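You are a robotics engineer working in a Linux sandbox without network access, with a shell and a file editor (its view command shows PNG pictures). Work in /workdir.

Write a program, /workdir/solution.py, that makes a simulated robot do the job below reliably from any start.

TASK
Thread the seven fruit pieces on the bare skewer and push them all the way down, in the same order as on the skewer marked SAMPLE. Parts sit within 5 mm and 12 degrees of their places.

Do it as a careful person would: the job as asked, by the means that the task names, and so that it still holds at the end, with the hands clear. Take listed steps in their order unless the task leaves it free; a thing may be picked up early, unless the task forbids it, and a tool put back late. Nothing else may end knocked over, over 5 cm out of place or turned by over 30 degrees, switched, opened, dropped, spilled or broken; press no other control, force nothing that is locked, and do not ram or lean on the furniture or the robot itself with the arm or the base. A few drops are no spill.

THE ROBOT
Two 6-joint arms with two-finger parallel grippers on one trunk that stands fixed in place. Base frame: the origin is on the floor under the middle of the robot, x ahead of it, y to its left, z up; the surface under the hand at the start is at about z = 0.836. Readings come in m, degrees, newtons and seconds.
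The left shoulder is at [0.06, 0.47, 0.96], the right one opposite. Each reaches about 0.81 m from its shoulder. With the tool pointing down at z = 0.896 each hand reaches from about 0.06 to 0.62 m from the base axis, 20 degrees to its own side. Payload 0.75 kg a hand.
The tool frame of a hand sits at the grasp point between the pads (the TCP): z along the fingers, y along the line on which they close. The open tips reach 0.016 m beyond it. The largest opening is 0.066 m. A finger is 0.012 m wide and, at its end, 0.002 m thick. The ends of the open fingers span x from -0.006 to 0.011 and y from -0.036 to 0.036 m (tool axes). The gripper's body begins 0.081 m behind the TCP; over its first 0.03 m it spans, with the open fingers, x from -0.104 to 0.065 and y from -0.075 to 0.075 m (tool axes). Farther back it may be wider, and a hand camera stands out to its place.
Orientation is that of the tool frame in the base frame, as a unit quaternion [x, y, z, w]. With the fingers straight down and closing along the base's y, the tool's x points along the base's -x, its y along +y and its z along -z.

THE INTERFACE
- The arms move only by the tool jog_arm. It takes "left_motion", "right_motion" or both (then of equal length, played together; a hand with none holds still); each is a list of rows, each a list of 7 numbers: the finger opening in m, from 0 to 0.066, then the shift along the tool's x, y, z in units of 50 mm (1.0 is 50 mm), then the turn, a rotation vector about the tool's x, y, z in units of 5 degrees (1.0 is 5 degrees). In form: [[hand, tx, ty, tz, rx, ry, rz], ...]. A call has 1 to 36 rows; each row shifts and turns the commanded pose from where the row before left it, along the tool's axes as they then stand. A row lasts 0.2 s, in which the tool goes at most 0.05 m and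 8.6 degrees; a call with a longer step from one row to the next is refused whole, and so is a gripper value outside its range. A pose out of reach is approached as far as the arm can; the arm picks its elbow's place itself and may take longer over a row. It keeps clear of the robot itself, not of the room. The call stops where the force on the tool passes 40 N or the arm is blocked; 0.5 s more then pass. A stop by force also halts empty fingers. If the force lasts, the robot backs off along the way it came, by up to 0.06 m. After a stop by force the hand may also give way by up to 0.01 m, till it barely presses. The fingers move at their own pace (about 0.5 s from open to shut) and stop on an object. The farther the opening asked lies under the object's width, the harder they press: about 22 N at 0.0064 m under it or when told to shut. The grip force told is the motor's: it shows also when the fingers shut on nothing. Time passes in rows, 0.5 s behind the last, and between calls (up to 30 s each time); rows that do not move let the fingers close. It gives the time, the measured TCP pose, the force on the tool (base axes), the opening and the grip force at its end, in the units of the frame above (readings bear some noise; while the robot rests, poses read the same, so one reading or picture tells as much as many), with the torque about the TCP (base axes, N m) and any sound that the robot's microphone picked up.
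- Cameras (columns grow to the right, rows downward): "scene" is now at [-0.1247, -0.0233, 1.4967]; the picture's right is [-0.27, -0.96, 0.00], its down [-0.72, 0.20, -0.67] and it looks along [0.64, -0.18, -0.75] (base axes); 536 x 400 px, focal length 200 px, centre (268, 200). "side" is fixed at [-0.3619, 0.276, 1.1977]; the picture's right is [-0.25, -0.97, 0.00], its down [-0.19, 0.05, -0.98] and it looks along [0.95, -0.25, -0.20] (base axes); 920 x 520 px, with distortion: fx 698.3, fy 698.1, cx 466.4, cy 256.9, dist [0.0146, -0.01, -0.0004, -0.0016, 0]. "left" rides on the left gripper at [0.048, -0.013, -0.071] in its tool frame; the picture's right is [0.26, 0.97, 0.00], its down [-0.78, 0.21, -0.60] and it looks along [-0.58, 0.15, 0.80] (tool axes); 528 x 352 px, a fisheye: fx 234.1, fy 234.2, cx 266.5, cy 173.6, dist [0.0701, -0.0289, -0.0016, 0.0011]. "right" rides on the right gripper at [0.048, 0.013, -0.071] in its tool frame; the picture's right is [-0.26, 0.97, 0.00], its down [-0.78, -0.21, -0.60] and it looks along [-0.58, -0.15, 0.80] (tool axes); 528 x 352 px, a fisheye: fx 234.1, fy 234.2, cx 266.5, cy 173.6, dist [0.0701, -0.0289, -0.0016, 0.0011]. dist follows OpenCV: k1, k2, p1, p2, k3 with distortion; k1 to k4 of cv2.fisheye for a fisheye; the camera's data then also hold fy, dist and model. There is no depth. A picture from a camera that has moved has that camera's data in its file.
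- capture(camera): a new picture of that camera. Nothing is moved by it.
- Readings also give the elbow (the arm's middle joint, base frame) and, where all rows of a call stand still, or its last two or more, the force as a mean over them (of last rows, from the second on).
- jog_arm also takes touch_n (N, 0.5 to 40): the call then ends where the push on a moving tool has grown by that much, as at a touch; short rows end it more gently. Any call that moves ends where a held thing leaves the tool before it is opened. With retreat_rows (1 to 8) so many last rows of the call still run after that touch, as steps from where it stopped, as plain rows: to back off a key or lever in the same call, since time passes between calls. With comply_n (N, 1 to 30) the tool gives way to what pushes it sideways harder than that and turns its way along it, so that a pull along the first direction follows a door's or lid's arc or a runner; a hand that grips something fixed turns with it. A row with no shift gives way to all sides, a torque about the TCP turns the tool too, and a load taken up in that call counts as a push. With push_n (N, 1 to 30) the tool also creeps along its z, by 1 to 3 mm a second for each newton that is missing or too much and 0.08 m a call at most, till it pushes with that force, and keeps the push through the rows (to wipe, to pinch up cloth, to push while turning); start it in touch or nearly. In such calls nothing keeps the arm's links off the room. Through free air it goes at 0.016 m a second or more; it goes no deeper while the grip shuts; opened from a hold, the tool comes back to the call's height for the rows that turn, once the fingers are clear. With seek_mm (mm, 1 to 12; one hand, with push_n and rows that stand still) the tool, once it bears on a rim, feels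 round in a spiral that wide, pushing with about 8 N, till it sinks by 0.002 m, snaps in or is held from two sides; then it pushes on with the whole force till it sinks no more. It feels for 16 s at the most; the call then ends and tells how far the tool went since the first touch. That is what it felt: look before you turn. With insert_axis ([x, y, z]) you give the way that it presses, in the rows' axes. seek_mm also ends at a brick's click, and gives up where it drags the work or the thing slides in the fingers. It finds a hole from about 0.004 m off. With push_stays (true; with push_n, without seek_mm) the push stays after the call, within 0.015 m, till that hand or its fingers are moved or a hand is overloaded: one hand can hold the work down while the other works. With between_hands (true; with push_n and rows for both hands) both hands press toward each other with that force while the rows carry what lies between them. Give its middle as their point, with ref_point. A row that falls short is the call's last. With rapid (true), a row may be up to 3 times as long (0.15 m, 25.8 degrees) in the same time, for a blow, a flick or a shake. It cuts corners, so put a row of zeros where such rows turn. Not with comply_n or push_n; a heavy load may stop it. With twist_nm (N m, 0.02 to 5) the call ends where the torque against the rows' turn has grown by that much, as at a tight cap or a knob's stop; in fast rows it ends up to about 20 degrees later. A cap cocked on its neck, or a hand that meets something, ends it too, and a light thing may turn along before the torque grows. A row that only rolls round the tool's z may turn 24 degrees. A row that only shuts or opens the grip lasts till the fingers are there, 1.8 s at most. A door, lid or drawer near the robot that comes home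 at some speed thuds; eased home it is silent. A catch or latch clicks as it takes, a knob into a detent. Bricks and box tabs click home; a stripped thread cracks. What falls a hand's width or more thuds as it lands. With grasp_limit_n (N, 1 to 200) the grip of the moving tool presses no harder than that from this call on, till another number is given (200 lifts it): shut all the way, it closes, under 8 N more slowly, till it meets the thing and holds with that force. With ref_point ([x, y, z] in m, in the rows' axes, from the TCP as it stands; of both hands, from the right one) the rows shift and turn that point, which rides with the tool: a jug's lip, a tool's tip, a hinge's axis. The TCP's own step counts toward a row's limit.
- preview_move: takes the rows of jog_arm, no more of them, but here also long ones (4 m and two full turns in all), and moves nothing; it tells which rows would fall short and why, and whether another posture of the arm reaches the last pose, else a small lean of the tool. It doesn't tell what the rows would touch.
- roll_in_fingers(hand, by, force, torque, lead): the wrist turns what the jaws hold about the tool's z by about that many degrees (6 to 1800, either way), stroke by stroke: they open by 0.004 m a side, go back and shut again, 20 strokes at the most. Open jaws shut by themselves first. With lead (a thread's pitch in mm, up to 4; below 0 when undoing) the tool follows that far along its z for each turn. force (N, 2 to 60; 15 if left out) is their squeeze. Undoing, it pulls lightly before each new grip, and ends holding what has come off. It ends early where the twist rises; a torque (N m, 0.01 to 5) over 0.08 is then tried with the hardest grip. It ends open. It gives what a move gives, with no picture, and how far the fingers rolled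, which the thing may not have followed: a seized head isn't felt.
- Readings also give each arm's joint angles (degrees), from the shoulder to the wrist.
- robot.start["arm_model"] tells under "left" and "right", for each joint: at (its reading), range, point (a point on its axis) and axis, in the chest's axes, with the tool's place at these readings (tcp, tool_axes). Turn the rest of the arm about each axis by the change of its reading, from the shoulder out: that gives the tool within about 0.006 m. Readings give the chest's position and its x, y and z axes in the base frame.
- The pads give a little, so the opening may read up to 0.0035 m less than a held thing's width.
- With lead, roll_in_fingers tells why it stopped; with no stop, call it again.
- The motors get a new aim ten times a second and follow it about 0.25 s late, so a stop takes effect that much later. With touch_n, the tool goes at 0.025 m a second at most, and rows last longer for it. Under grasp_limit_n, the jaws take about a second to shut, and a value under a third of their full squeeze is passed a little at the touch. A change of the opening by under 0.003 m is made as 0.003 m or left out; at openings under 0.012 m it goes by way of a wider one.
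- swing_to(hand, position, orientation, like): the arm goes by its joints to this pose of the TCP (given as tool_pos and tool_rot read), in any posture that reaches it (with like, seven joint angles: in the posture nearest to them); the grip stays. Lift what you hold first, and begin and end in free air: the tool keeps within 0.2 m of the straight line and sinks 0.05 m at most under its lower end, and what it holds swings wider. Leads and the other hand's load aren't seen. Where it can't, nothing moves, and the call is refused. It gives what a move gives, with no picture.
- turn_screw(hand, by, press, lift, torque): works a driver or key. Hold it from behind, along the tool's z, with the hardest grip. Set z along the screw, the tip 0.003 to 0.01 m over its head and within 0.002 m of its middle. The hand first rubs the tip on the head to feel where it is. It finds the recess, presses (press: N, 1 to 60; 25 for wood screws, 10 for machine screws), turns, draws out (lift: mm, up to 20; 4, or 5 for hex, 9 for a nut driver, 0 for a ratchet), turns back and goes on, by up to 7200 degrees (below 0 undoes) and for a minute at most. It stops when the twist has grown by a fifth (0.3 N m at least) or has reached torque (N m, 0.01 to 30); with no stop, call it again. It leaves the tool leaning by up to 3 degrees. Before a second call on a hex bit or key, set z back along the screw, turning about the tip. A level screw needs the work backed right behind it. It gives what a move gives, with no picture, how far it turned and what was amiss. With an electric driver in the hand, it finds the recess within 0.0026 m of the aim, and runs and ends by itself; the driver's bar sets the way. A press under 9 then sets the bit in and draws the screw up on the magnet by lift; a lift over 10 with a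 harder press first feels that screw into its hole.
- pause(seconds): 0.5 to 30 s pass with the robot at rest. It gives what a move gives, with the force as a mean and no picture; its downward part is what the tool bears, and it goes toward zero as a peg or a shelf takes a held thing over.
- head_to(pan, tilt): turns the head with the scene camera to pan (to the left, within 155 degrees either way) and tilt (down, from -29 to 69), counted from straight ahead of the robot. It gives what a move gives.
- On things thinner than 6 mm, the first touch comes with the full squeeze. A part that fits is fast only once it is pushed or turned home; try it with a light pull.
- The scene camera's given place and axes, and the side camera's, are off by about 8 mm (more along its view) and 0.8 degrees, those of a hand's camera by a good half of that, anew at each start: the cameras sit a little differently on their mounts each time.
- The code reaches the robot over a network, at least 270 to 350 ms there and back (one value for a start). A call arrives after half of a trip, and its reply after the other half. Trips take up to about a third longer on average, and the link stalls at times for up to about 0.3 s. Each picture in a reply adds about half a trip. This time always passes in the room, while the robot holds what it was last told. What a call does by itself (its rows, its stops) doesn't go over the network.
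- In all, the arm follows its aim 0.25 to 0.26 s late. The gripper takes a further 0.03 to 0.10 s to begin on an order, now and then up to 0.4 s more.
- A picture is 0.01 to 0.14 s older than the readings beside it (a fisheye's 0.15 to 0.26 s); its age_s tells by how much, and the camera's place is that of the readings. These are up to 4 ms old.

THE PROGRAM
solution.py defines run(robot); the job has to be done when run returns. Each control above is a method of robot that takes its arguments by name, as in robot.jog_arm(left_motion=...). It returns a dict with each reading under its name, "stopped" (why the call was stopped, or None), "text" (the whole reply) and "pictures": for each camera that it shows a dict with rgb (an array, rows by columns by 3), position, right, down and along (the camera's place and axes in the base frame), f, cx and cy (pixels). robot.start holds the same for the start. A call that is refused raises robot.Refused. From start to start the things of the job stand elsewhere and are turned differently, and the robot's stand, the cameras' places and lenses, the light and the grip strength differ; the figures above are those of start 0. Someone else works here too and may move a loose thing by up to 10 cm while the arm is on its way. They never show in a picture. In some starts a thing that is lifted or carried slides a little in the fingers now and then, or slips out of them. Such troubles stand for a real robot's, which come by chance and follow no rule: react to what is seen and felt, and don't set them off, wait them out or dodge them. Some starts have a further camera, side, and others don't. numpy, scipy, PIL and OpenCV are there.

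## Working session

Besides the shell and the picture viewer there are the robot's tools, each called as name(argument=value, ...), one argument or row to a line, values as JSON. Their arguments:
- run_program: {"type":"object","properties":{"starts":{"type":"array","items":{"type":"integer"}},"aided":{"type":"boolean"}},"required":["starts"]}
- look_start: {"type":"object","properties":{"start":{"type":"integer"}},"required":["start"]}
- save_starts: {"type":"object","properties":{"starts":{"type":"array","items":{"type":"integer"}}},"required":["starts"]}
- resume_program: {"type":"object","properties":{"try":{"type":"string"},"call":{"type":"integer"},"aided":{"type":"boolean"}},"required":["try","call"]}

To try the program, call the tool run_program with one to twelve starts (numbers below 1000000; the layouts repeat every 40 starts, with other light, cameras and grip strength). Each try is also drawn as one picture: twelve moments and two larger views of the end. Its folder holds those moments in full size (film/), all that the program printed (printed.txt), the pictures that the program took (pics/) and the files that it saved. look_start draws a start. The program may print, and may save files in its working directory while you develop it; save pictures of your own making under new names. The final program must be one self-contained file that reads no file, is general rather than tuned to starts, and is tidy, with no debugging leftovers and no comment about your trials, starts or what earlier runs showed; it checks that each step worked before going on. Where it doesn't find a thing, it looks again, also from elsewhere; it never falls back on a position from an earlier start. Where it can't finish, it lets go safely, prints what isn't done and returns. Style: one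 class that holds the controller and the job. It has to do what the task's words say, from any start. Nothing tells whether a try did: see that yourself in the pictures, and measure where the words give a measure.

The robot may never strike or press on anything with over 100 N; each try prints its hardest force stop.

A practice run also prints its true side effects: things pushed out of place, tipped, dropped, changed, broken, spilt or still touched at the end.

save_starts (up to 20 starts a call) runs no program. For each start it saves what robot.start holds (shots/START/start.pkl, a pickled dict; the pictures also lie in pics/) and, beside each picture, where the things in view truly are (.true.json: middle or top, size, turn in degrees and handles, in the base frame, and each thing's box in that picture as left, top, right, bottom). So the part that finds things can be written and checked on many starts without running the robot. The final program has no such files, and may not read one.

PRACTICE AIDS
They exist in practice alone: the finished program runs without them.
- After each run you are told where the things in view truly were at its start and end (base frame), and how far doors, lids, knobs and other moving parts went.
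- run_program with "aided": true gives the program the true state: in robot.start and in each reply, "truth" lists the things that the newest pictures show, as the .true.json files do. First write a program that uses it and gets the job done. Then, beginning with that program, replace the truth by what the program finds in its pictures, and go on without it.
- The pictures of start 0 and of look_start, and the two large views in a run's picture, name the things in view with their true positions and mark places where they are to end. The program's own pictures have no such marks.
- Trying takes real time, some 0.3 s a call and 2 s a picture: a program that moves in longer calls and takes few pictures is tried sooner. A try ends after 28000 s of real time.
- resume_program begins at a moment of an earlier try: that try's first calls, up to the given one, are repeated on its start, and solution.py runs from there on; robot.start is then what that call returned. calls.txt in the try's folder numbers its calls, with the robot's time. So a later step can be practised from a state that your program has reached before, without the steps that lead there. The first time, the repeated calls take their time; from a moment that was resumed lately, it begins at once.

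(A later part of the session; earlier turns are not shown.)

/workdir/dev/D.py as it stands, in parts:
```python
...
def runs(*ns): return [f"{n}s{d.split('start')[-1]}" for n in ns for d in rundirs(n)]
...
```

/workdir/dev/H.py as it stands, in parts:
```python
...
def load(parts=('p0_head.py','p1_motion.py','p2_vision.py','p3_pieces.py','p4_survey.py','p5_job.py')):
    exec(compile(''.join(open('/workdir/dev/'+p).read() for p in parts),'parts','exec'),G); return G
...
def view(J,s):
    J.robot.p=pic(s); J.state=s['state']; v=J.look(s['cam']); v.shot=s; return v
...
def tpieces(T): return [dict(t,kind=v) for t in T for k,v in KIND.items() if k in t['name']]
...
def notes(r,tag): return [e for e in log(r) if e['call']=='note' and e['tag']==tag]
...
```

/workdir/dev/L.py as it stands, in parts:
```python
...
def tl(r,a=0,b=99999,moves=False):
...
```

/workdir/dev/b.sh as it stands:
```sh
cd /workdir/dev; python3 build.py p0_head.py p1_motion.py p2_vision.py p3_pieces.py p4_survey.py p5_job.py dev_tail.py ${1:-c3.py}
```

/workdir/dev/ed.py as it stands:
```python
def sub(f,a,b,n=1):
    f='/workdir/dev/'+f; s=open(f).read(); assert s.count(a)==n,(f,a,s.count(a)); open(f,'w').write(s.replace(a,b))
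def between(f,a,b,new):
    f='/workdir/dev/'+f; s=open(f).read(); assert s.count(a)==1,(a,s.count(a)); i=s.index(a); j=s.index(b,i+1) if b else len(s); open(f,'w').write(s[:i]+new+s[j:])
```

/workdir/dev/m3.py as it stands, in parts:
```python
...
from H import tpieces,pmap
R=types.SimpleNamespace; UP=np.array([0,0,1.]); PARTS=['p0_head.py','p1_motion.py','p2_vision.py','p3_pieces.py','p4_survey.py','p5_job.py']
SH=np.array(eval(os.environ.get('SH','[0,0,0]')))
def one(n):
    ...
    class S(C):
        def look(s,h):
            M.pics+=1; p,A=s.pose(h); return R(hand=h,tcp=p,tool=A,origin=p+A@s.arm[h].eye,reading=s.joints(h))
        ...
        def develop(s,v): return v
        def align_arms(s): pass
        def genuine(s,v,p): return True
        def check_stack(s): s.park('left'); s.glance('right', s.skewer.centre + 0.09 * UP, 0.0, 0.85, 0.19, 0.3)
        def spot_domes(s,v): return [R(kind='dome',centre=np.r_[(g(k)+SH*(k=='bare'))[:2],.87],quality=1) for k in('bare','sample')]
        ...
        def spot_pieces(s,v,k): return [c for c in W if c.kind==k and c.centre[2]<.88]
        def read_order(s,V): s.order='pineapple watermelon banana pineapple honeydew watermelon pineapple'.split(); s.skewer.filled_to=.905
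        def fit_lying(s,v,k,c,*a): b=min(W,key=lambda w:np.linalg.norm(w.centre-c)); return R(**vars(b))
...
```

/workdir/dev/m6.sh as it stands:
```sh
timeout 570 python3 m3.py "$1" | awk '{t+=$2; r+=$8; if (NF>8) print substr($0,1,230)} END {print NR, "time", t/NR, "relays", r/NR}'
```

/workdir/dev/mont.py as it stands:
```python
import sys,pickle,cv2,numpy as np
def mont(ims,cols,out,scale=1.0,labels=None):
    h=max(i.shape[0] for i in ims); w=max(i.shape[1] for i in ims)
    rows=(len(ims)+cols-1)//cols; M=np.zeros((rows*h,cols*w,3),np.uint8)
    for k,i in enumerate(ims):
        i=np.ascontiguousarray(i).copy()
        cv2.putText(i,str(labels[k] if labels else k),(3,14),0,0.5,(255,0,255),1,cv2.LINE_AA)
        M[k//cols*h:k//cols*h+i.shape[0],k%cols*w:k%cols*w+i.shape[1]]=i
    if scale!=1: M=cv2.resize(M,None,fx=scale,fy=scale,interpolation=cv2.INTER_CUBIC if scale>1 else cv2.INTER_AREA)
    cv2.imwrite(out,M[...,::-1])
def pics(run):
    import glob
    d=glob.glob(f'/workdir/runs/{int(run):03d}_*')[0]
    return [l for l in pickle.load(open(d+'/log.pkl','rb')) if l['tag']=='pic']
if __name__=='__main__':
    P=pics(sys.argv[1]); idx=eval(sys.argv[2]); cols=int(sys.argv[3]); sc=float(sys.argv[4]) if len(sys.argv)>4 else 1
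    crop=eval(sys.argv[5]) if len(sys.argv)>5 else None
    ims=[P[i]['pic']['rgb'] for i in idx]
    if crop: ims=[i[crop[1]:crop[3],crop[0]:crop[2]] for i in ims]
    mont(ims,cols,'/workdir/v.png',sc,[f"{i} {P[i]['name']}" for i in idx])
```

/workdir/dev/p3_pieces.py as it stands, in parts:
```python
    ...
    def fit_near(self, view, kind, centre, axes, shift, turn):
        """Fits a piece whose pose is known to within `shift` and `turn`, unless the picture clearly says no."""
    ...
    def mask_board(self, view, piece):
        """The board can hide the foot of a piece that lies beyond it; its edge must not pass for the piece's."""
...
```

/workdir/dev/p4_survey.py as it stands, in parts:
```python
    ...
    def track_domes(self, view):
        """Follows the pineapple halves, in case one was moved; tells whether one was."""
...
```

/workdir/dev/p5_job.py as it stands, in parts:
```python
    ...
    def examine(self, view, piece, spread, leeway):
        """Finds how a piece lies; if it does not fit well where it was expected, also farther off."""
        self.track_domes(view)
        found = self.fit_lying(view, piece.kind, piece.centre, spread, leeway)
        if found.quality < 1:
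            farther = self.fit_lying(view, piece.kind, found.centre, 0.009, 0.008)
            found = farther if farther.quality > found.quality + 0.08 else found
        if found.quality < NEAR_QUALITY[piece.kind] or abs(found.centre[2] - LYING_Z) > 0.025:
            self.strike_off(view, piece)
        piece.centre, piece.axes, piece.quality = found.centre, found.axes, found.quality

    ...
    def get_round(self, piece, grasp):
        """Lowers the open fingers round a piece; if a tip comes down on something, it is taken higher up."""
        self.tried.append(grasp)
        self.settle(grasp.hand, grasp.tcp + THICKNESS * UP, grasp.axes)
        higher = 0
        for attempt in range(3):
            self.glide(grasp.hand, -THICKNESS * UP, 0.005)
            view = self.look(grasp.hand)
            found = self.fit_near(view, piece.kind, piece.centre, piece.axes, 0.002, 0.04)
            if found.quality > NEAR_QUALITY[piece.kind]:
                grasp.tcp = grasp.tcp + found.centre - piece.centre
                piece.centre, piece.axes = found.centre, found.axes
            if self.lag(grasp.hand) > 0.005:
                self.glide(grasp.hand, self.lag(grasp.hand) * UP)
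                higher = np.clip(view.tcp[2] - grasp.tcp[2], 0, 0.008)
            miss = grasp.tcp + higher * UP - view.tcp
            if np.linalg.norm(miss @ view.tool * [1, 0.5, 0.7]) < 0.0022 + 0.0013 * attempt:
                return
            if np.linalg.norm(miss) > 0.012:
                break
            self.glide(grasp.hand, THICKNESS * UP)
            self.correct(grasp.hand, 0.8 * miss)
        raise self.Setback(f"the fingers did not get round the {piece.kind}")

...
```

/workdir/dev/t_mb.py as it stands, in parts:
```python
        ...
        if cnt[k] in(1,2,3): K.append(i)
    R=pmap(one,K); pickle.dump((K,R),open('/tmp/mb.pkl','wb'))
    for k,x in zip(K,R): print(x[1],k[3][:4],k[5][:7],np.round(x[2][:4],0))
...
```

View /workdir/v.png

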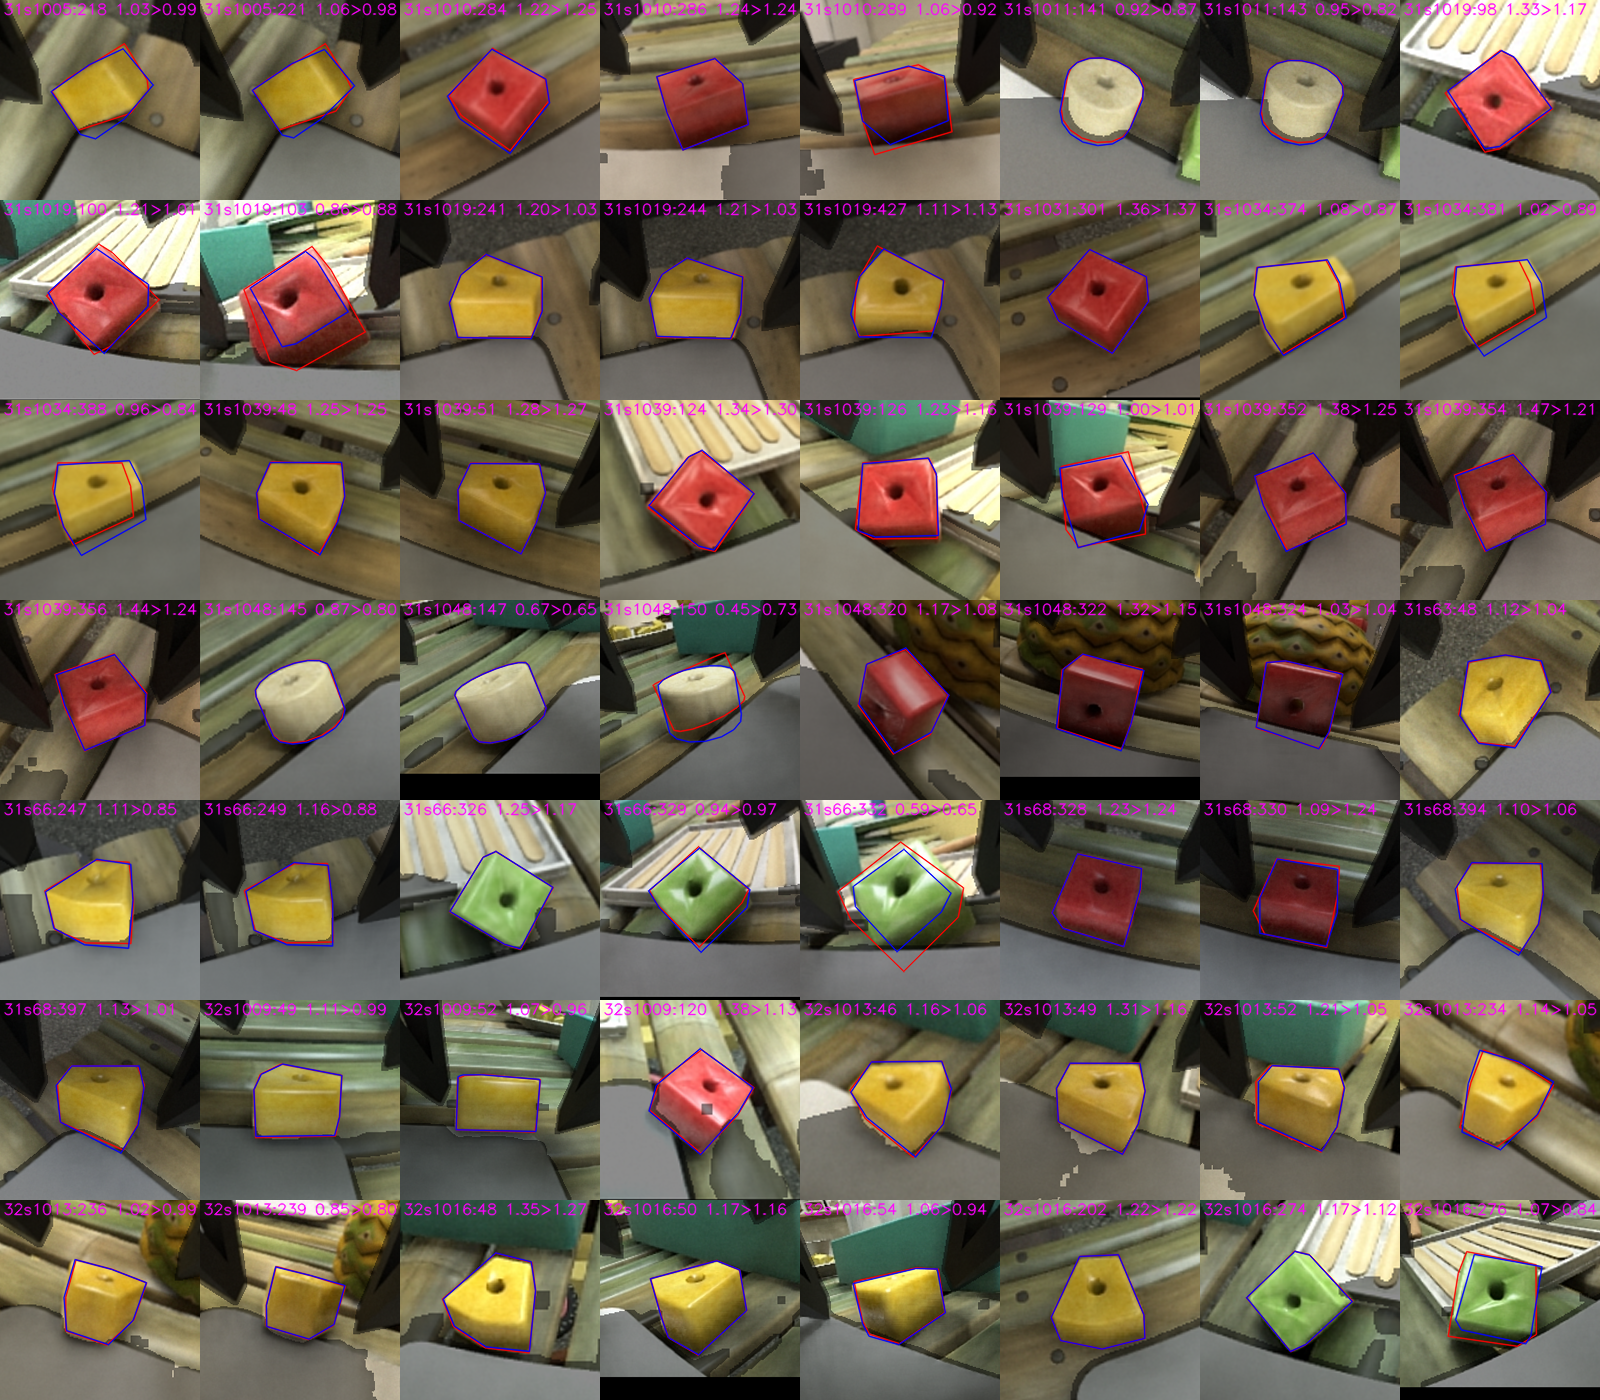

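```bash
cd /workdir/dev; python3 - <<'E'
from ed import *
f='p5_job.py'
sub(f,'''        self.track_domes(view)
        found = self.fit_lying(view, piece.kind, piece.centre, spread, leeway)
''','''        self.track_domes(view)
        self.mask_board(view, piece)
        found = self.fit_lying(view, piece.kind, piece.centre, spread, leeway)
''')
sub(f,'''            view = self.look(grasp.hand)
            found = self.fit_near(view, piece.kind, piece.centre, piece.axes, 0.002, 0.04)
''','''            view = self.look(grasp.hand)
            self.mask_board(view, piece)
            found = self.fit_near(view, piece.kind, piece.centre, piece.axes, 0.002, 0.04)
''')
sub('m3.py',"        def align_arms(s): pass\n","        def align_arms(s): pass\n        def mask_board(s,*a): pass\n")
import pickle
from mont import mont
K,R=pickle.load(open('/tmp/mb.pkl','rb'))
R=[x for k,x in zip(K,R) if k[3]=='pineapple' and k[0][3:] in('1025','1034','1038','1065','1074','1078','1118','1158') and k[1]>100]
mont([x[0] for x in R][:40],8,'/workdir/v.png',1,[x[1] for x in R][:40])
E
```

```text
(no output)
```

View /workdir/v.png

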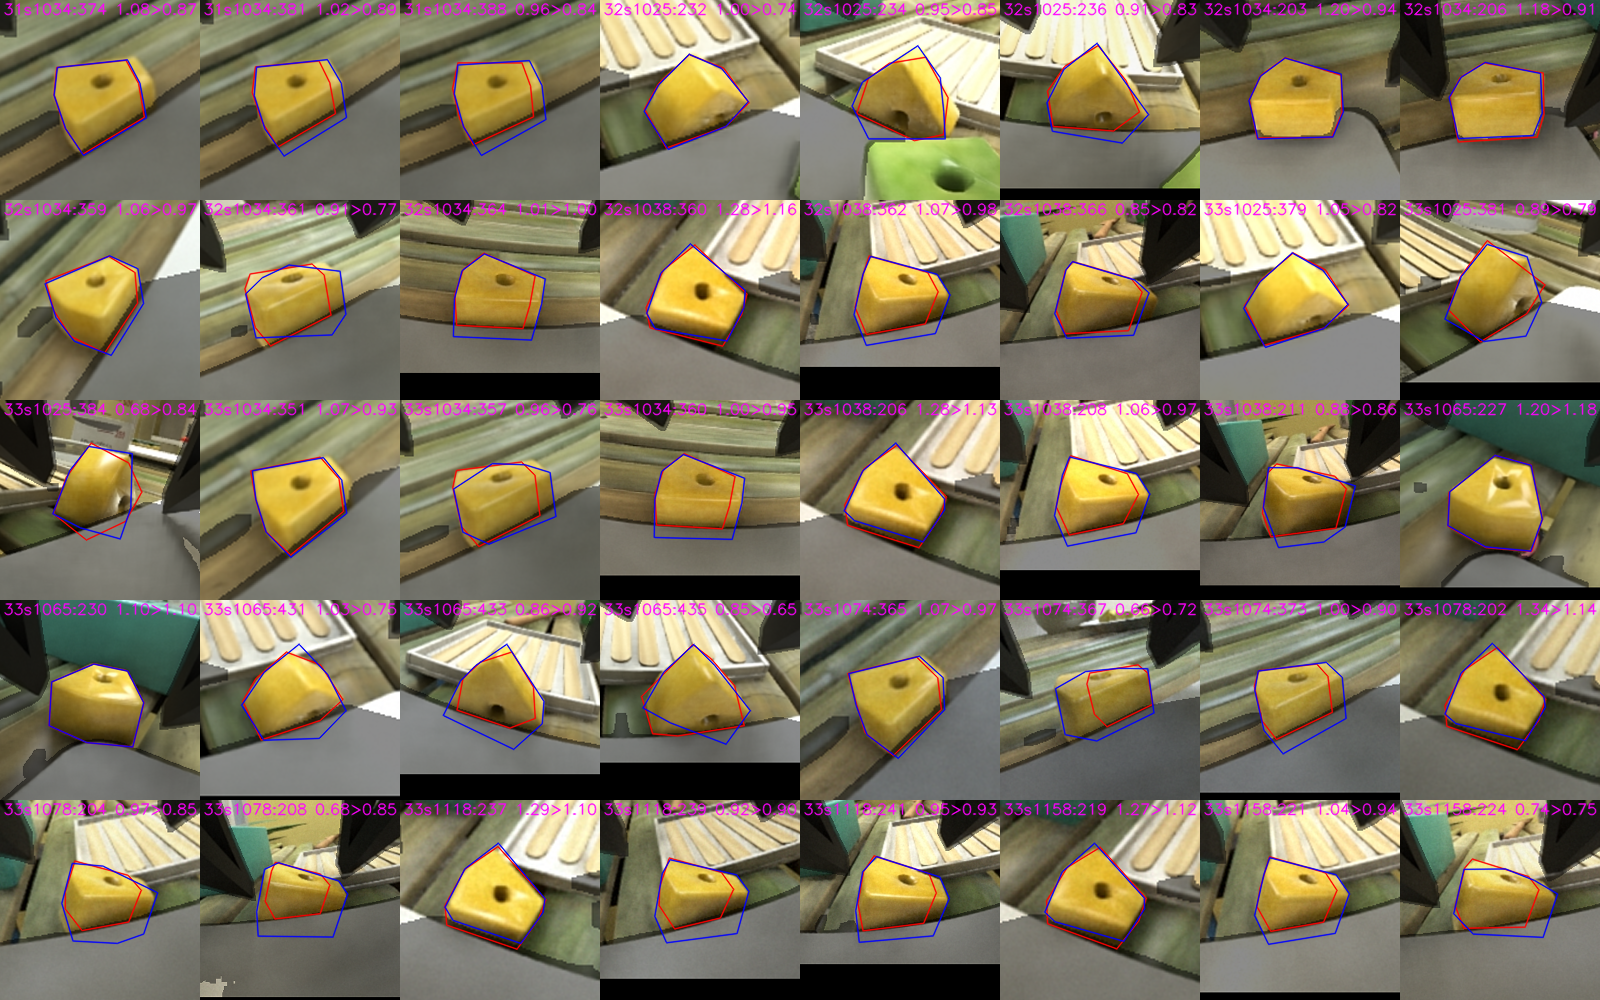

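```bash
cd /workdir/dev; python3 - <<'E'
from ed import *
sub('p5_job.py','higher = np.clip(view.tcp[2] - grasp.tcp[2], 0, 0.008)','higher = np.clip(view.tcp[2] - grasp.tcp[2], 0, min(0.003 + 0.002 * piece.tries, 0.008))')
E
sh m6.sh "range(0,40,10)"; sh b.sh
```

```text
4 time 13.25 relays 1
```

run_program(
  starts=[1038,1025,1034,1078,1065,1074,1118,1019],
  aided=true,
)

```text
start 1038: the program ran to its end; ended at 808 s after 410 calls; force stops 0; side effects: none; picture: runs/034_start1038/film.png
truly, at the start (base frame, m): pineapple half with the bare skewer middle [0.456, -0.168, 0.955], turned -90.0 degrees; pineapple wedge middle [0.375, 0.074, 0.858], turned 94.0 degrees; watermelon cube middle [0.366, -0.083, 0.853], turned -90.0 degrees; banana slice middle [0.339, -0.127, 0.847], turned -11.0 degrees; pineapple wedge middle [0.458, -0.03, 0.858], turned 55.0 degrees; honeydew cube middle [0.474, 0.12, 0.858], turned 144.0 degrees; watermelon cube middle [0.415, 0.135, 0.854], turned 92.0 degrees; pineapple wedge middle [0.543, 0.026, 0.847], turned 92.0 degrees; sample fruit skewer middle [0.398, -0.332, 0.955], turned -90.0 degrees; small white fruit board middle [0.43, 0.025, 0.844], turned -90.0 degrees; ice lolly mould middle [0.617, 0.105, 0.888], turned -90.0 degrees; ice lolly mould middle [0.617, 0.165, 0.888], turned -90.0 degrees; measuring jug middle [0.645, -0.165, 0.913], turned -110.0 degrees; ice lolly mould middle [0.617, 0.225, 0.888], turned -90.0 degrees; kitchen scale tare button middle [0.574, -0.415, 0.859], slid to -0.0 (shut 0.0, open 0.002); lolly stick middle [0.625, 0.022, 0.844], turned -90.0 degrees
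truly, at the end (base frame, m): pineapple half with the bare skewer middle [0.456, -0.168, 0.955], turned -90.0 degrees; pineapple wedge middle [0.456, -0.168, 1.029], turned 120.0 degrees; watermelon cube middle [0.456, -0.168, 0.934], turned 22.0 degrees; banana slice middle [0.457, -0.168, 0.953], turned -67.0 degrees; pineapple wedge middle [0.456, -0.168, 0.915], turned 132.0 degrees; honeydew cube middle [0.456, -0.168, 0.991], turned 142.0 degrees; watermelon cube middle [0.456, -0.168, 1.01], turned 50.0 degrees; pineapple wedge middle [0.456, -0.168, 0.972], turned 143.0 degrees; sample fruit skewer middle [0.398, -0.332, 0.955], turned -90.0 degrees; kitchen scale tare button middle [0.574, -0.415, 0.859], slid to -0.0 (shut 0.0, open 0.002); pineapple chunk middle [0.612, 0.387, 0.859], turned -42.0 degrees; ice lolly mould middle [0.617, 0.225, 0.888], turned -90.0 degrees; small white fruit board middle [0.43, 0.025, 0.844], turned -90.0 degrees
truly, parts that move: kitchen scale tare button slides from 0 (shut) to 2 (open) mm: -0 at the start, -0 to -0 on the way, -0 at the end; dial turns from 0 (shut) to 355 (open) degrees: 0 at the start, 0 to 0 on the way, 0 at the end
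All seven pieces are on the skewer and pushed down.

start 1025: the program ran to its end; ended at 947 s after 449 calls; force stops 0; side effects: none; picture: runs/034_start1025/film.png
truly, at the start (base frame, m): pineapple half with the bare skewer middle [0.49, -0.08, 0.955], turned -90.0 degrees; pineapple wedge middle [0.592, 0.23, 0.85], turned -164.0 degrees; watermelon cube middle [0.484, 0.112, 0.858], turned -33.0 degrees; banana slice middle [0.424, 0.041, 0.858], turned -11.0 degrees; pineapple wedge middle [0.402, 0.206, 0.858], turned 170.0 degrees; honeydew cube middle [0.541, 0.052, 0.858], turned -145.0 degrees; watermelon cube middle [0.365, -0.013, 0.848], turned -18.0 degrees; pineapple wedge middle [0.587, 0.078, 0.851], turned 94.0 degrees; sample fruit skewer middle [0.48, -0.286, 0.955], turned -92.0 degrees; small white fruit board middle [0.48, 0.125, 0.844], turned -90.0 degrees
truly, at the end (base frame, m): pineapple half with the bare skewer middle [0.49, -0.08, 0.955], turned -90.0 degrees; pineapple wedge middle [0.491, -0.081, 1.03], turned -51.0 degrees; watermelon cube middle [0.49, -0.08, 0.935], turned -37.0 degrees; banana slice middle [0.491, -0.08, 0.954], turned 11.0 degrees; pineapple wedge middle [0.489, -0.079, 0.916], turned 140.0 degrees; honeydew cube middle [0.49, -0.08, 0.992], turned -134.0 degrees; watermelon cube middle [0.49, -0.08, 1.011], turned 127.0 degrees; pineapple wedge middle [0.489, -0.079, 0.973], turned 144.0 degrees; sample fruit skewer middle [0.48, -0.286, 0.955], turned -92.0 degrees; small white fruit board middle [0.48, 0.125, 0.844], turned -90.0 degrees
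truly, parts that move: kitchen scale tare button slides from 0 (shut) to 2 (open) mm: -0 at the start, -0 to -0 on the way, -0 at the end; dial turns from 0 (shut) to 355 (open) degrees: 0 at the start, 0 to 0 on the way, 0 at the end
218 no pineapple where one was seen.
All seven pieces are on the skewer and pushed down.

start 1034: the program ran to its end; ended at 831 s after 411 calls; force stops 0; side effects: none; picture: runs/034_start1034/film.png
truly, at the start (base frame, m): pineapple half with the bare skewer middle [0.426, -0.161, 0.955], turned -90.0 degrees; pineapple wedge middle [0.394, 0.189, 0.85], turned 162.0 degrees; watermelon cube middle [0.351, 0.089, 0.858], turned 67.0 degrees; banana slice middle [0.489, 0.105, 0.858], turned 7.0 degrees; pineapple wedge middle [0.497, 0.179, 0.856], turned 144.0 degrees; honeydew cube middle [0.446, -0.016, 0.858], turned -142.0 degrees; watermelon cube middle [0.325, -0.076, 0.846], turned 90.0 degrees; pineapple wedge middle [0.424, 0.099, 0.858], turned -5.0 degrees; small white fruit board middle [0.43, 0.075, 0.844], turned -90.0 degrees; sample fruit skewer middle [0.455, -0.33, 0.955], turned -90.0 degrees; measuring jug middle [0.645, -0.115, 0.913], turned -110.0 degrees; kitchen scale tare button middle [0.574, -0.365, 0.859], slid to -0.0 (shut 0.0, open 0.002); ice lolly mould middle [0.617, 0.155, 0.888], turned -90.0 degrees; lolly stick middle [0.624, -0.002, 0.844], turned -89.0 degrees; ice lolly mould middle [0.617, 0.215, 0.888], turned -90.0 degrees; lolly stick middle [0.623, 0.042, 0.844], turned -91.0 degrees
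truly, at the end (base frame, m): pineapple half with the bare skewer middle [0.426, -0.161, 0.955], turned -90.0 degrees; pineapple wedge middle [0.425, -0.161, 0.972], turned 141.0 degrees; watermelon cube middle [0.426, -0.161, 0.934], turned 40.0 degrees; banana slice middle [0.425, -0.161, 0.953], turned -23.0 degrees; pineapple wedge middle [0.425, -0.161, 1.029], turned 131.0 degrees; honeydew cube middle [0.426, -0.161, 0.991], turned -136.0 degrees; watermelon cube middle [0.426, -0.161, 1.01], turned 39.0 degrees; pineapple wedge middle [0.426, -0.162, 0.915], turned -57.0 degrees; sample fruit skewer middle [0.455, -0.33, 0.955], turned -90.0 degrees; small white fruit board middle [0.43, 0.075, 0.844], turned -90.0 degrees; kitchen scale tare button middle [0.574, -0.365, 0.859], slid to -0.0 (shut 0.0, open 0.002); ice lolly mould middle [0.617, 0.275, 0.888], turned -90.0 degrees; dial middle [0.62, -0.49, 0.888], turned to 0.0 degrees (shut 0.0, open 355.0)
truly, parts that move: kitchen scale tare button slides from 0 (shut) to 2 (open) mm: -0 at the start, -0 to -0 on the way, -0 at the end; dial turns from 0 (shut) to 355 (open) degrees: 0 at the start, 0 to 0 on the way, 0 at the end; blender speed dial turns from 0 (shut) to 120 (open) degrees: 0 at the start, 0 to 0 on the way, 0 at the end
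47 no pineapple where one was seen.
354 stopped in row 12 (left hand): the held thing left the tool; the comma
All seven pieces are on the skewer and pushed down.

start 1078: the program ran to its end; ended at 854 s after 432 calls; force stops 0; side effects: none; picture: runs/034_start1078/film.png
truly, at the start (base frame, m): pineapple half with the bare skewer middle [0.456, -0.168, 0.955], turned -90.0 degrees; pineapple wedge middle [0.375, 0.074, 0.858], turned 94.0 degrees; watermelon cube middle [0.366, -0.084, 0.853], turned -90.0 degrees; banana slice middle [0.339, -0.127, 0.847], turned -11.0 degrees; pineapple wedge middle [0.458, -0.03, 0.858], turned 55.0 degrees; honeydew cube middle [0.474, 0.12, 0.858], turned 144.0 degrees; watermelon cube middle [0.415, 0.135, 0.854], turned 92.0 degrees; pineapple wedge middle [0.543, 0.026, 0.847], turned 92.0 degrees; small white fruit board middle [0.43, 0.025, 0.844], turned -90.0 degrees; sample fruit skewer middle [0.397, -0.332, 0.955], turned -90.0 degrees; ice lolly mould middle [0.617, 0.105, 0.888], turned -90.0 degrees; measuring jug middle [0.645, -0.165, 0.913], turned -110.0 degrees; ice lolly mould middle [0.617, 0.165, 0.888], turned -90.0 degrees; lolly stick middle [0.625, 0.022, 0.844], turned -90.0 degrees; ice lolly mould middle [0.617, 0.225, 0.888], turned -90.0 degrees; lolly stick middle [0.623, -0.008, 0.844], turned -91.0 degrees
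truly, at the end (base frame, m): pineapple half with the bare skewer middle [0.457, -0.168, 0.955], turned -90.0 degrees; pineapple wedge middle [0.456, -0.168, 0.972], turned 144.0 degrees; watermelon cube middle [0.457, -0.168, 1.01], turned 28.0 degrees; banana slice middle [0.457, -0.168, 0.953], turned 136.0 degrees; pineapple wedge middle [0.456, -0.168, 0.915], turned 128.0 degrees; honeydew cube middle [0.457, -0.168, 0.991], turned 144.0 degrees; watermelon cube middle [0.457, -0.168, 0.934], turned 43.0 degrees; pineapple wedge middle [0.456, -0.168, 1.029], turned 130.0 degrees; sample fruit skewer middle [0.397, -0.332, 0.955], turned -90.0 degrees; kitchen scale tare button middle [0.574, -0.415, 0.859], slid to -0.0 (shut 0.0, open 0.002); pineapple chunk middle [0.612, 0.387, 0.859], turned -42.0 degrees; ice lolly mould middle [0.617, 0.225, 0.888], turned -90.0 degrees; small white fruit board middle [0.429, 0.025, 0.844], turned -90.0 degrees
truly, parts that move: kitchen scale tare button slides from 0 (shut) to 2 (open) mm: -0 at the start, -0 to -0 on the way, -0 at the end; dial turns from 0 (shut) to 355 (open) degrees: 0 at the start, 0 to 0 on the way, 0 at the end
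All seven pieces are on the skewer and pushed down.

start 1065: the program ran to its end; ended at 975 s after 489 calls; force stops 0; side effects: none; picture: runs/034_start1065/film.png
truly, at the start (base frame, m): pineapple half with the bare skewer middle [0.49, -0.08, 0.955], turned -90.0 degrees; pineapple wedge middle [0.592, 0.23, 0.85], turned -164.0 degrees; watermelon cube middle [0.484, 0.112, 0.858], turned -33.0 degrees; banana slice middle [0.424, 0.041, 0.858], turned -11.0 degrees; pineapple wedge middle [0.402, 0.206, 0.858], turned 170.0 degrees; honeydew cube middle [0.541, 0.052, 0.858], turned -145.0 degrees; watermelon cube middle [0.365, -0.013, 0.848], turned -18.0 degrees; pineapple wedge middle [0.587, 0.078, 0.851], turned 94.0 degrees; small white fruit board middle [0.48, 0.125, 0.844], turned -90.0 degrees; sample fruit skewer middle [0.48, -0.286, 0.955], turned -92.0 degrees; ice lolly mould middle [0.667, 0.205, 0.888], turned -90.0 degrees; ice lolly mould middle [0.667, 0.265, 0.888], turned -90.0 degrees
truly, at the end (base frame, m): pineapple half with the bare skewer middle [0.569, -0.093, 0.955], turned -93.0 degrees; pineapple wedge middle [0.568, -0.093, 0.915], turned 140.0 degrees; watermelon cube middle [0.569, -0.093, 0.934], turned -40.0 degrees; banana slice middle [0.569, -0.093, 0.953], turned -23.0 degrees; pineapple wedge middle [0.568, -0.093, 0.972], turned 140.0 degrees; honeydew cube middle [0.569, -0.093, 0.991], turned -143.0 degrees; watermelon cube middle [0.569, -0.093, 1.01], turned 24.0 degrees; pineapple wedge middle [0.568, -0.093, 1.029], turned 125.0 degrees; sample fruit skewer middle [0.48, -0.286, 0.955], turned -92.0 degrees; small white fruit board middle [0.48, 0.125, 0.844], turned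 -90.0 degrees
truly, parts that move: kitchen scale tare button slides from 0 (shut) to 2 (open) mm: -0 at the start, -0 to -0 on the way, -0 at the end; dial turns from 0 (shut) to 355 (open) degrees: 0 at the start, 0 to 0 on the way, 0 at the end; blender speed dial turns from 0 (shut) to 120 (open) degrees: 0 at the start, 0 to 0 on the way, 0 at the end
All seven pieces are on the skewer and pushed down.

start 1074: the program ran to its end; ended at 802 s after 418 calls; force stops 0; side effects: none; picture: runs/034_start1074/film.png
truly, at the start (base frame, m): pineapple half with the bare skewer middle [0.426, -0.161, 0.955], turned -90.0 degrees; pineapple wedge middle [0.394, 0.189, 0.85], turned 162.0 degrees; watermelon cube middle [0.351, 0.089, 0.858], turned 67.0 degrees; banana slice middle [0.489, 0.105, 0.858], turned 7.0 degrees; pineapple wedge middle [0.497, 0.179, 0.856], turned 144.0 degrees; honeydew cube middle [0.446, -0.016, 0.858], turned -142.0 degrees; watermelon cube middle [0.325, -0.076, 0.846], turned 90.0 degrees; pineapple wedge middle [0.424, 0.099, 0.858], turned -5.0 degrees; small white fruit board middle [0.43, 0.075, 0.844], turned -90.0 degrees; sample fruit skewer middle [0.455, -0.33, 0.955], turned -90.0 degrees; ice lolly mould middle [0.617, 0.155, 0.888], turned -90.0 degrees; measuring jug middle [0.645, -0.115, 0.913], turned -110.0 degrees; ice lolly mould middle [0.617, 0.215, 0.888], turned -90.0 degrees; lolly stick middle [0.625, 0.072, 0.844], turned -90.0 degrees; lolly stick middle [0.623, 0.042, 0.844], turned -91.0 degrees; lolly stick middle [0.627, 0.057, 0.844], turned -89.0 degrees
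truly, at the end (base frame, m): pineapple half with the bare skewer middle [0.426, -0.162, 0.955], turned -90.0 degrees; pineapple wedge middle [0.426, -0.161, 1.03], turned 144.0 degrees; watermelon cube middle [0.426, -0.162, 0.934], turned 43.0 degrees; banana slice middle [0.427, -0.162, 0.953], turned -1.0 degrees; pineapple wedge middle [0.426, -0.161, 0.915], turned 126.0 degrees; honeydew cube middle [0.426, -0.162, 0.991], turned -138.0 degrees; watermelon cube middle [0.426, -0.162, 1.011], turned 27.0 degrees; pineapple wedge middle [0.427, -0.162, 0.972], turned -37.0 degrees; sample fruit skewer middle [0.455, -0.33, 0.955], turned -90.0 degrees; small white fruit board middle [0.43, 0.075, 0.844], turned -90.0 degrees; ice lolly mould middle [0.617, 0.275, 0.888], turned -90.0 degrees; dial middle [0.62, -0.49, 0.888], turned to 0.0 degrees (shut 0.0, open 355.0)
truly, parts that move: dial turns from 0 (shut) to 355 (open) degrees: 0 at the start, 0 to 0 on the way, 0 at the end; kitchen scale tare button slides from 0 (shut) to 2 (open) mm: -0 at the start, -0 to -0 on the way, -0 at the end; blender speed dial turns from 0 (shut) to 120 (open) degrees: 0 at the start, 0 to 0 on the way, 0 at the end
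All seven pieces are on the skewer and pushed down.

start 1118: the program ran to its end; ended at 870 s after 435 calls; force stops 0; side effects: none; picture: runs/034_start1118/film.png
truly, at the start (base frame, m): pineapple half with the bare skewer middle [0.456, -0.168, 0.955], turned -90.0 degrees; pineapple wedge middle [0.375, 0.074, 0.858], turned 94.0 degrees; watermelon cube middle [0.366, -0.083, 0.853], turned -90.0 degrees; banana slice middle [0.339, -0.127, 0.847], turned -11.0 degrees; pineapple wedge middle [0.458, -0.03, 0.858], turned 55.0 degrees; honeydew cube middle [0.474, 0.12, 0.858], turned 144.0 degrees; watermelon cube middle [0.415, 0.135, 0.854], turned 92.0 degrees; pineapple wedge middle [0.543, 0.026, 0.847], turned 92.0 degrees; small white fruit board middle [0.43, 0.025, 0.844], turned -90.0 degrees; sample fruit skewer middle [0.398, -0.332, 0.955], turned -90.0 degrees; measuring jug middle [0.645, -0.165, 0.913], turned -110.0 degrees; ice lolly mould middle [0.617, 0.105, 0.888], turned -90.0 degrees; ice lolly mould middle [0.617, 0.165, 0.888], turned -90.0 degrees; lolly stick middle [0.625, 0.022, 0.844], turned -90.0 degrees; lolly stick middle [0.623, -0.008, 0.844], turned -91.0 degrees; lolly stick middle [0.627, 0.007, 0.844], turned -89.0 degrees
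truly, at the end (base frame, m): pineapple half with the bare skewer middle [0.457, -0.168, 0.955], turned -90.0 degrees; pineapple wedge middle [0.456, -0.168, 1.029], turned 119.0 degrees; watermelon cube middle [0.457, -0.168, 1.01], turned 38.0 degrees; banana slice middle [0.457, -0.168, 0.953], turned -92.0 degrees; pineapple wedge middle [0.456, -0.168, 0.915], turned 129.0 degrees; honeydew cube middle [0.457, -0.168, 0.991], turned 143.0 degrees; watermelon cube middle [0.457, -0.168, 0.934], turned 42.0 degrees; pineapple wedge middle [0.456, -0.168, 0.972], turned 144.0 degrees; sample fruit skewer middle [0.398, -0.332, 0.955], turned -90.0 degrees; kitchen scale tare button middle [0.574, -0.415, 0.859], slid to -0.0 (shut 0.0, open 0.002); pineapple chunk middle [0.612, 0.387, 0.859], turned -42.0 degrees; ice lolly mould middle [0.617, 0.225, 0.888], turned -90.0 degrees; small white fruit board middle [0.429, 0.026, 0.844], turned -90.0 degrees
truly, parts that move: kitchen scale tare button slides from 0 (shut) to 2 (open) mm: -0 at the start, -0 to -0 on the way, -0 at the end; dial turns from 0 (shut) to 355 (open) degrees: 0 at the start, 0 to 0 on the way, 0 at the end; blender speed dial turns from 0 (shut) to 120 (open) degrees: 0 at the start, 0 to 0 on the way, 0 at the end
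386 no pineapple where one was seen.
All seven pieces are on the skewer and pushed down.

start 1019: the program ran to its end; ended at 1006 s after 500 calls; force stops 0; side effects: none; picture: runs/034_start1019/film.png
truly, at the start (base frame, m): pineapple half with the bare skewer middle [0.44, -0.13, 0.955], turned -90.0 degrees; pineapple wedge middle [0.323, 0.166, 0.852], turned -126.0 degrees; watermelon cube middle [0.427, 0.216, 0.85], turned 1.0 degrees; banana slice middle [0.397, 0.153, 0.858], turned -170.0 degrees; pineapple wedge middle [0.359, 0.217, 0.85], turned 173.0 degrees; honeydew cube middle [0.323, 0.101, 0.854], turned -35.0 degrees; watermelon cube middle [0.546, 0.024, 0.852], turned 61.0 degrees; pineapple wedge middle [0.366, 0.03, 0.858], turned -20.0 degrees; small white fruit board middle [0.43, 0.075, 0.844], turned -90.0 degrees; sample fruit skewer middle [0.388, -0.281, 0.955], turned -88.0 degrees; ice lolly mould middle [0.617, 0.155, 0.888], turned -90.0 degrees; measuring jug middle [0.645, -0.115, 0.913], turned -110.0 degrees; ice lolly mould middle [0.617, 0.215, 0.888], turned -90.0 degrees; lolly stick middle [0.624, -0.002, 0.844], turned -89.0 degrees; ice lolly mould middle [0.617, 0.275, 0.888], turned -90.0 degrees; lolly stick middle [0.625, 0.072, 0.844], turned -90.0 degrees
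truly, at the end (base frame, m): pineapple half with the bare skewer middle [0.44, -0.13, 0.955], turned -90.0 degrees; pineapple wedge middle [0.439, -0.129, 0.972], turned 141.0 degrees; watermelon cube middle [0.44, -0.13, 1.01], turned -136.0 degrees; banana slice middle [0.44, -0.13, 0.953], turned 156.0 degrees; pineapple wedge middle [0.441, -0.13, 0.915], turned -39.0 degrees; honeydew cube middle [0.44, -0.13, 0.991], turned -35.0 degrees; watermelon cube middle [0.44, -0.13, 0.934], turned 53.0 degrees; pineapple wedge middle [0.441, -0.131, 1.029], turned -40.0 degrees; sample fruit skewer middle [0.388, -0.281, 0.955], turned -88.0 degrees; small white fruit board middle [0.429, 0.076, 0.844], turned -90.0 degrees; kitchen scale tare button middle [0.574, -0.365, 0.859], slid to -0.0 (shut 0.0, open 0.002); ice lolly mould middle [0.617, 0.275, 0.888], turned -90.0 degrees; ice lolly mould middle [0.617, 0.215, 0.888], turned -90.0 degrees; pineapple chunk middle [0.612, 0.437, 0.859], turned -42.0 degrees
truly, parts that move: kitchen scale tare button slides from 0 (shut) to 2 (open) mm: -0 at the start, -0 to -0 on the way, -0 at the end; dial turns from 0 (shut) to 355 (open) degrees: 0 at the start, 0 to 0 on the way, 0 at the end
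365 no watermelon where one was seen.
437 stopped in row 12 (right hand): the held thing left the tool; the comm
All seven pieces are on the skewer and pushed down.
```

```bash
cd /workdir/dev; python3 - <<'E' 2>&1 | cut -c1-330
from L import *
for r in runs(34):
    st=[e['n'] for e in notes(r,'step')]
    for e in notes(r,'setback'):
        i=max(k for k,n in enumerate(st) if n<e['n'])
        a=st[i-1] if 'left the tool' in e['why'] else st[i]
        print('##',r,end=' '); tl(r,a+1,e['n']+22)
        if 'where one' in e['why']:
            j=[x for x in notes(r,'step') if x['n']==st[i]][0]['job']; k=j['order'][j['threaded']]
            T=[x['r']['truth'] for x in log(r) if x['n']<=e['n'] and x.get('r',{}).get('truth')][-1]
            print('   listed',[np.round(p.centre,3) for p in j['pieces'] if p.kind==k],'true',[t['centre'] for t in tpieces(T) if t['kind']==k])
E
python3 t_m.py 34s1065 bare | head -5
python3 build.py p0_head.py p1_motion.py p2_vision.py p3_pieces.py p4_survey.py p5_job.py p6_run.py; awk 'length>120' /workdir/solution.py; wc /workdir/solution.py; python3 -m pyflakes /workdir/solution.py 2>&1 | head; tail -8 /workdir/solution.py; grep -n "truth\|open(\|pickle" /workdir/solution.py
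```

```text
## 34s1019  |363r q1.45 t5 Gr40/42 |365r q0.32 t1 |365r q0.53 t51 !!no watermelon where one was seen.
--366 n5 
--368 n5  |370r q1.43 t1 Gr36/44 |372r q1.43 t4 Gr36/46. |375r q1.14 t5[2.3 -1.2 -1.3]. |379r q1.18 t4[-0.5 0.5 -0.4] w26 |382r q1.03 t2[-1.3 0.0 -1.3]
--382 n5 .
   listed [array([0.451, 0.092, 0.859])] true [[0.389, 0.069, 0.858], [0.44, -0.13, 0.934]]
## 34s1019  |428r q1.08 t3 Gr36/70 |430r q1.21 t4 Gr36/72. |433r q1.13 t4[0.3 0.4 -0.7] w31 |436r q1.01 t3[-0.6 0.3 -0.9]
--436 n6  STOP@437 !!stopped in row 12 (right hand): the held thing left the tool; w0 w50
--443 n6 
--445 n6  |447r q1.17 t3 Gr24/106 |449r q1.32 t2 Gr24/106. |452r q1.31 t1[-1.0 -0.5 -2.9]. |456r q1.31 t1[-1.4 -0.6 -0.9] w32 |459r q1.13 t2[0.2 -0.6 5.4]
--459 n6 
## 34s1025  |218l q0.49 t57 |218l q0.49 t3 !!no pineapple where one was seen.
--218 n3  |220l q0.74 t83 |220l q0.76 t85 Gl40/2 |222l q0.65 t66 |222l q0.71 t46 Gl40/4.. |226l q0.55 t66[5.9 -0.1 3.0]. |230l q0.51 t66[1.6 -0.0 1.3] w33 |233l q0.61 t74[-3.4 5.0 9.0]
--233 n3 . w54
--238 n3 
   listed [array([0.588, 0.231, 0.85 ]), array([0.587, 0.08 , 0.851])] true [[0.587, 0.31, 0.845], [0.489, -0.079, 0.915], [0.587, 0.078, 0.851]]
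## 34s1034  |47l q0.36 t3 |47l q0.54 t1 !!no pineapple where one was seen.
--47 n0  |51r q1.29 t2 Gr36/84 |53r q1.32 t4 Gr36/86. |56r q1.14 t4[0.7 -1.2 -1.2] w31 |59r q0.93 t5[-0.1 0.0 0.2]
--59 n0 .. |66r q0.96 t1[0.7 0.1 -0.8] |67l q0.65 t2 z1091 s0.39 s0.43 A[4.2 1.8]. |69r q0.98 t2[0.9 0.3 -1.2]
   listed [array([0.501, 0.173, 0.856]), array([0.426, 0.094, 0.856]), array([0.398, 0.186, 0.852])] true [[0.394, 0.189, 0.85], [0.456, 0.217, 0.85], [0.424, 0.099, 0.858]]
## 34s1034  |345l q1.20 t1 Gl12/48 |347l q1.33 t6 Gl12/46. |350l q1.28 t5[0.6 0.1 0.3] w31 |353l q1.01 t2[1.1 -0.8 0.3]
--353 n6  STOP@354 !!stopped in row 12 (left hand): the held thing left the tool; w0 w50
--361 n6 
--363 n6  |366r q1.31 t2 Gr36/42 |368r q1.32 t2 Gr36/42. |371r q1.20 t1[0.3 0.2 -1.6] w31 |374r q1.03 t3[-0.3 -1.2 -2.3]
--374 n6 
## 34s1118  |386r q0.30 t0 |386r q0.30 t0 !!no pineapple where one was seen.
--386 n6  |388r q1.20 t3 Gr32/4 |390r q1.38 t2 Gr32/2. |393r q1.34 t1[-0.8 -1.0 -0.1] w31 |396r q1.08 t1[-2.8 -1.2 0.4]
--396 n6 .. |404r q1.01 t0[-2.6 -1.5 -0.2] |405l q0.84 t1 z1091 s0.41 s0.42 A[0.9 2.0]. |407r q1.02 t0[-2.4 -1.5 -0.5] |408l q0.83 t1 z1091 s0.43 s0.46 A[0.8 -0.3]
   listed [array([0.372, 0.067, 0.858])] true [[0.415, -0.014, 0.858], [0.456, -0.168, 0.915], [0.456, -0.168, 0.972]]
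None -> 0 [0.49, -0.08, 0.955] -90.0 []
62 -> 63 [0.569, -0.093, 0.955] -93.0 ['travel', 'move_camera', 'glance', 'view_table']
 1603 10188 89689 /workdir/solution.py
python3.13: No module named pyflakes
        if self.threaded == COUNT:
            print("All seven pieces are on the skewer and pushed down.")
        else:
            print(f"Not done: only {self.threaded} of {COUNT} pieces are on the skewer and pushed down.")


def run(robot):
    FruitSkewering(robot).work()
```

```bash
cp /workdir/solution.py /workdir/dev/final.py; md5sum /workdir/solution.py; ls /workdir/runs | sed 's/.*start//' | sort -n | uniq | tr '\n' ' '
```

```text
cbdc71c1c26b5080611b24c12e11f935  /workdir/solution.py
0 1 2 3 4 5 6 7 8 9 10 11 12 13 14 15 16 17 18 19 20 21 22 25 29 31 32 35 38 62 63 64 66 67 68 70 73 74 76 77 106 1005 1009 1010 1011 1013 1016 1019 1020 1025 1027 1030 1031 1034 1038 1039 1041 1047 1048 1065 1074 1078 1118 1158 
```

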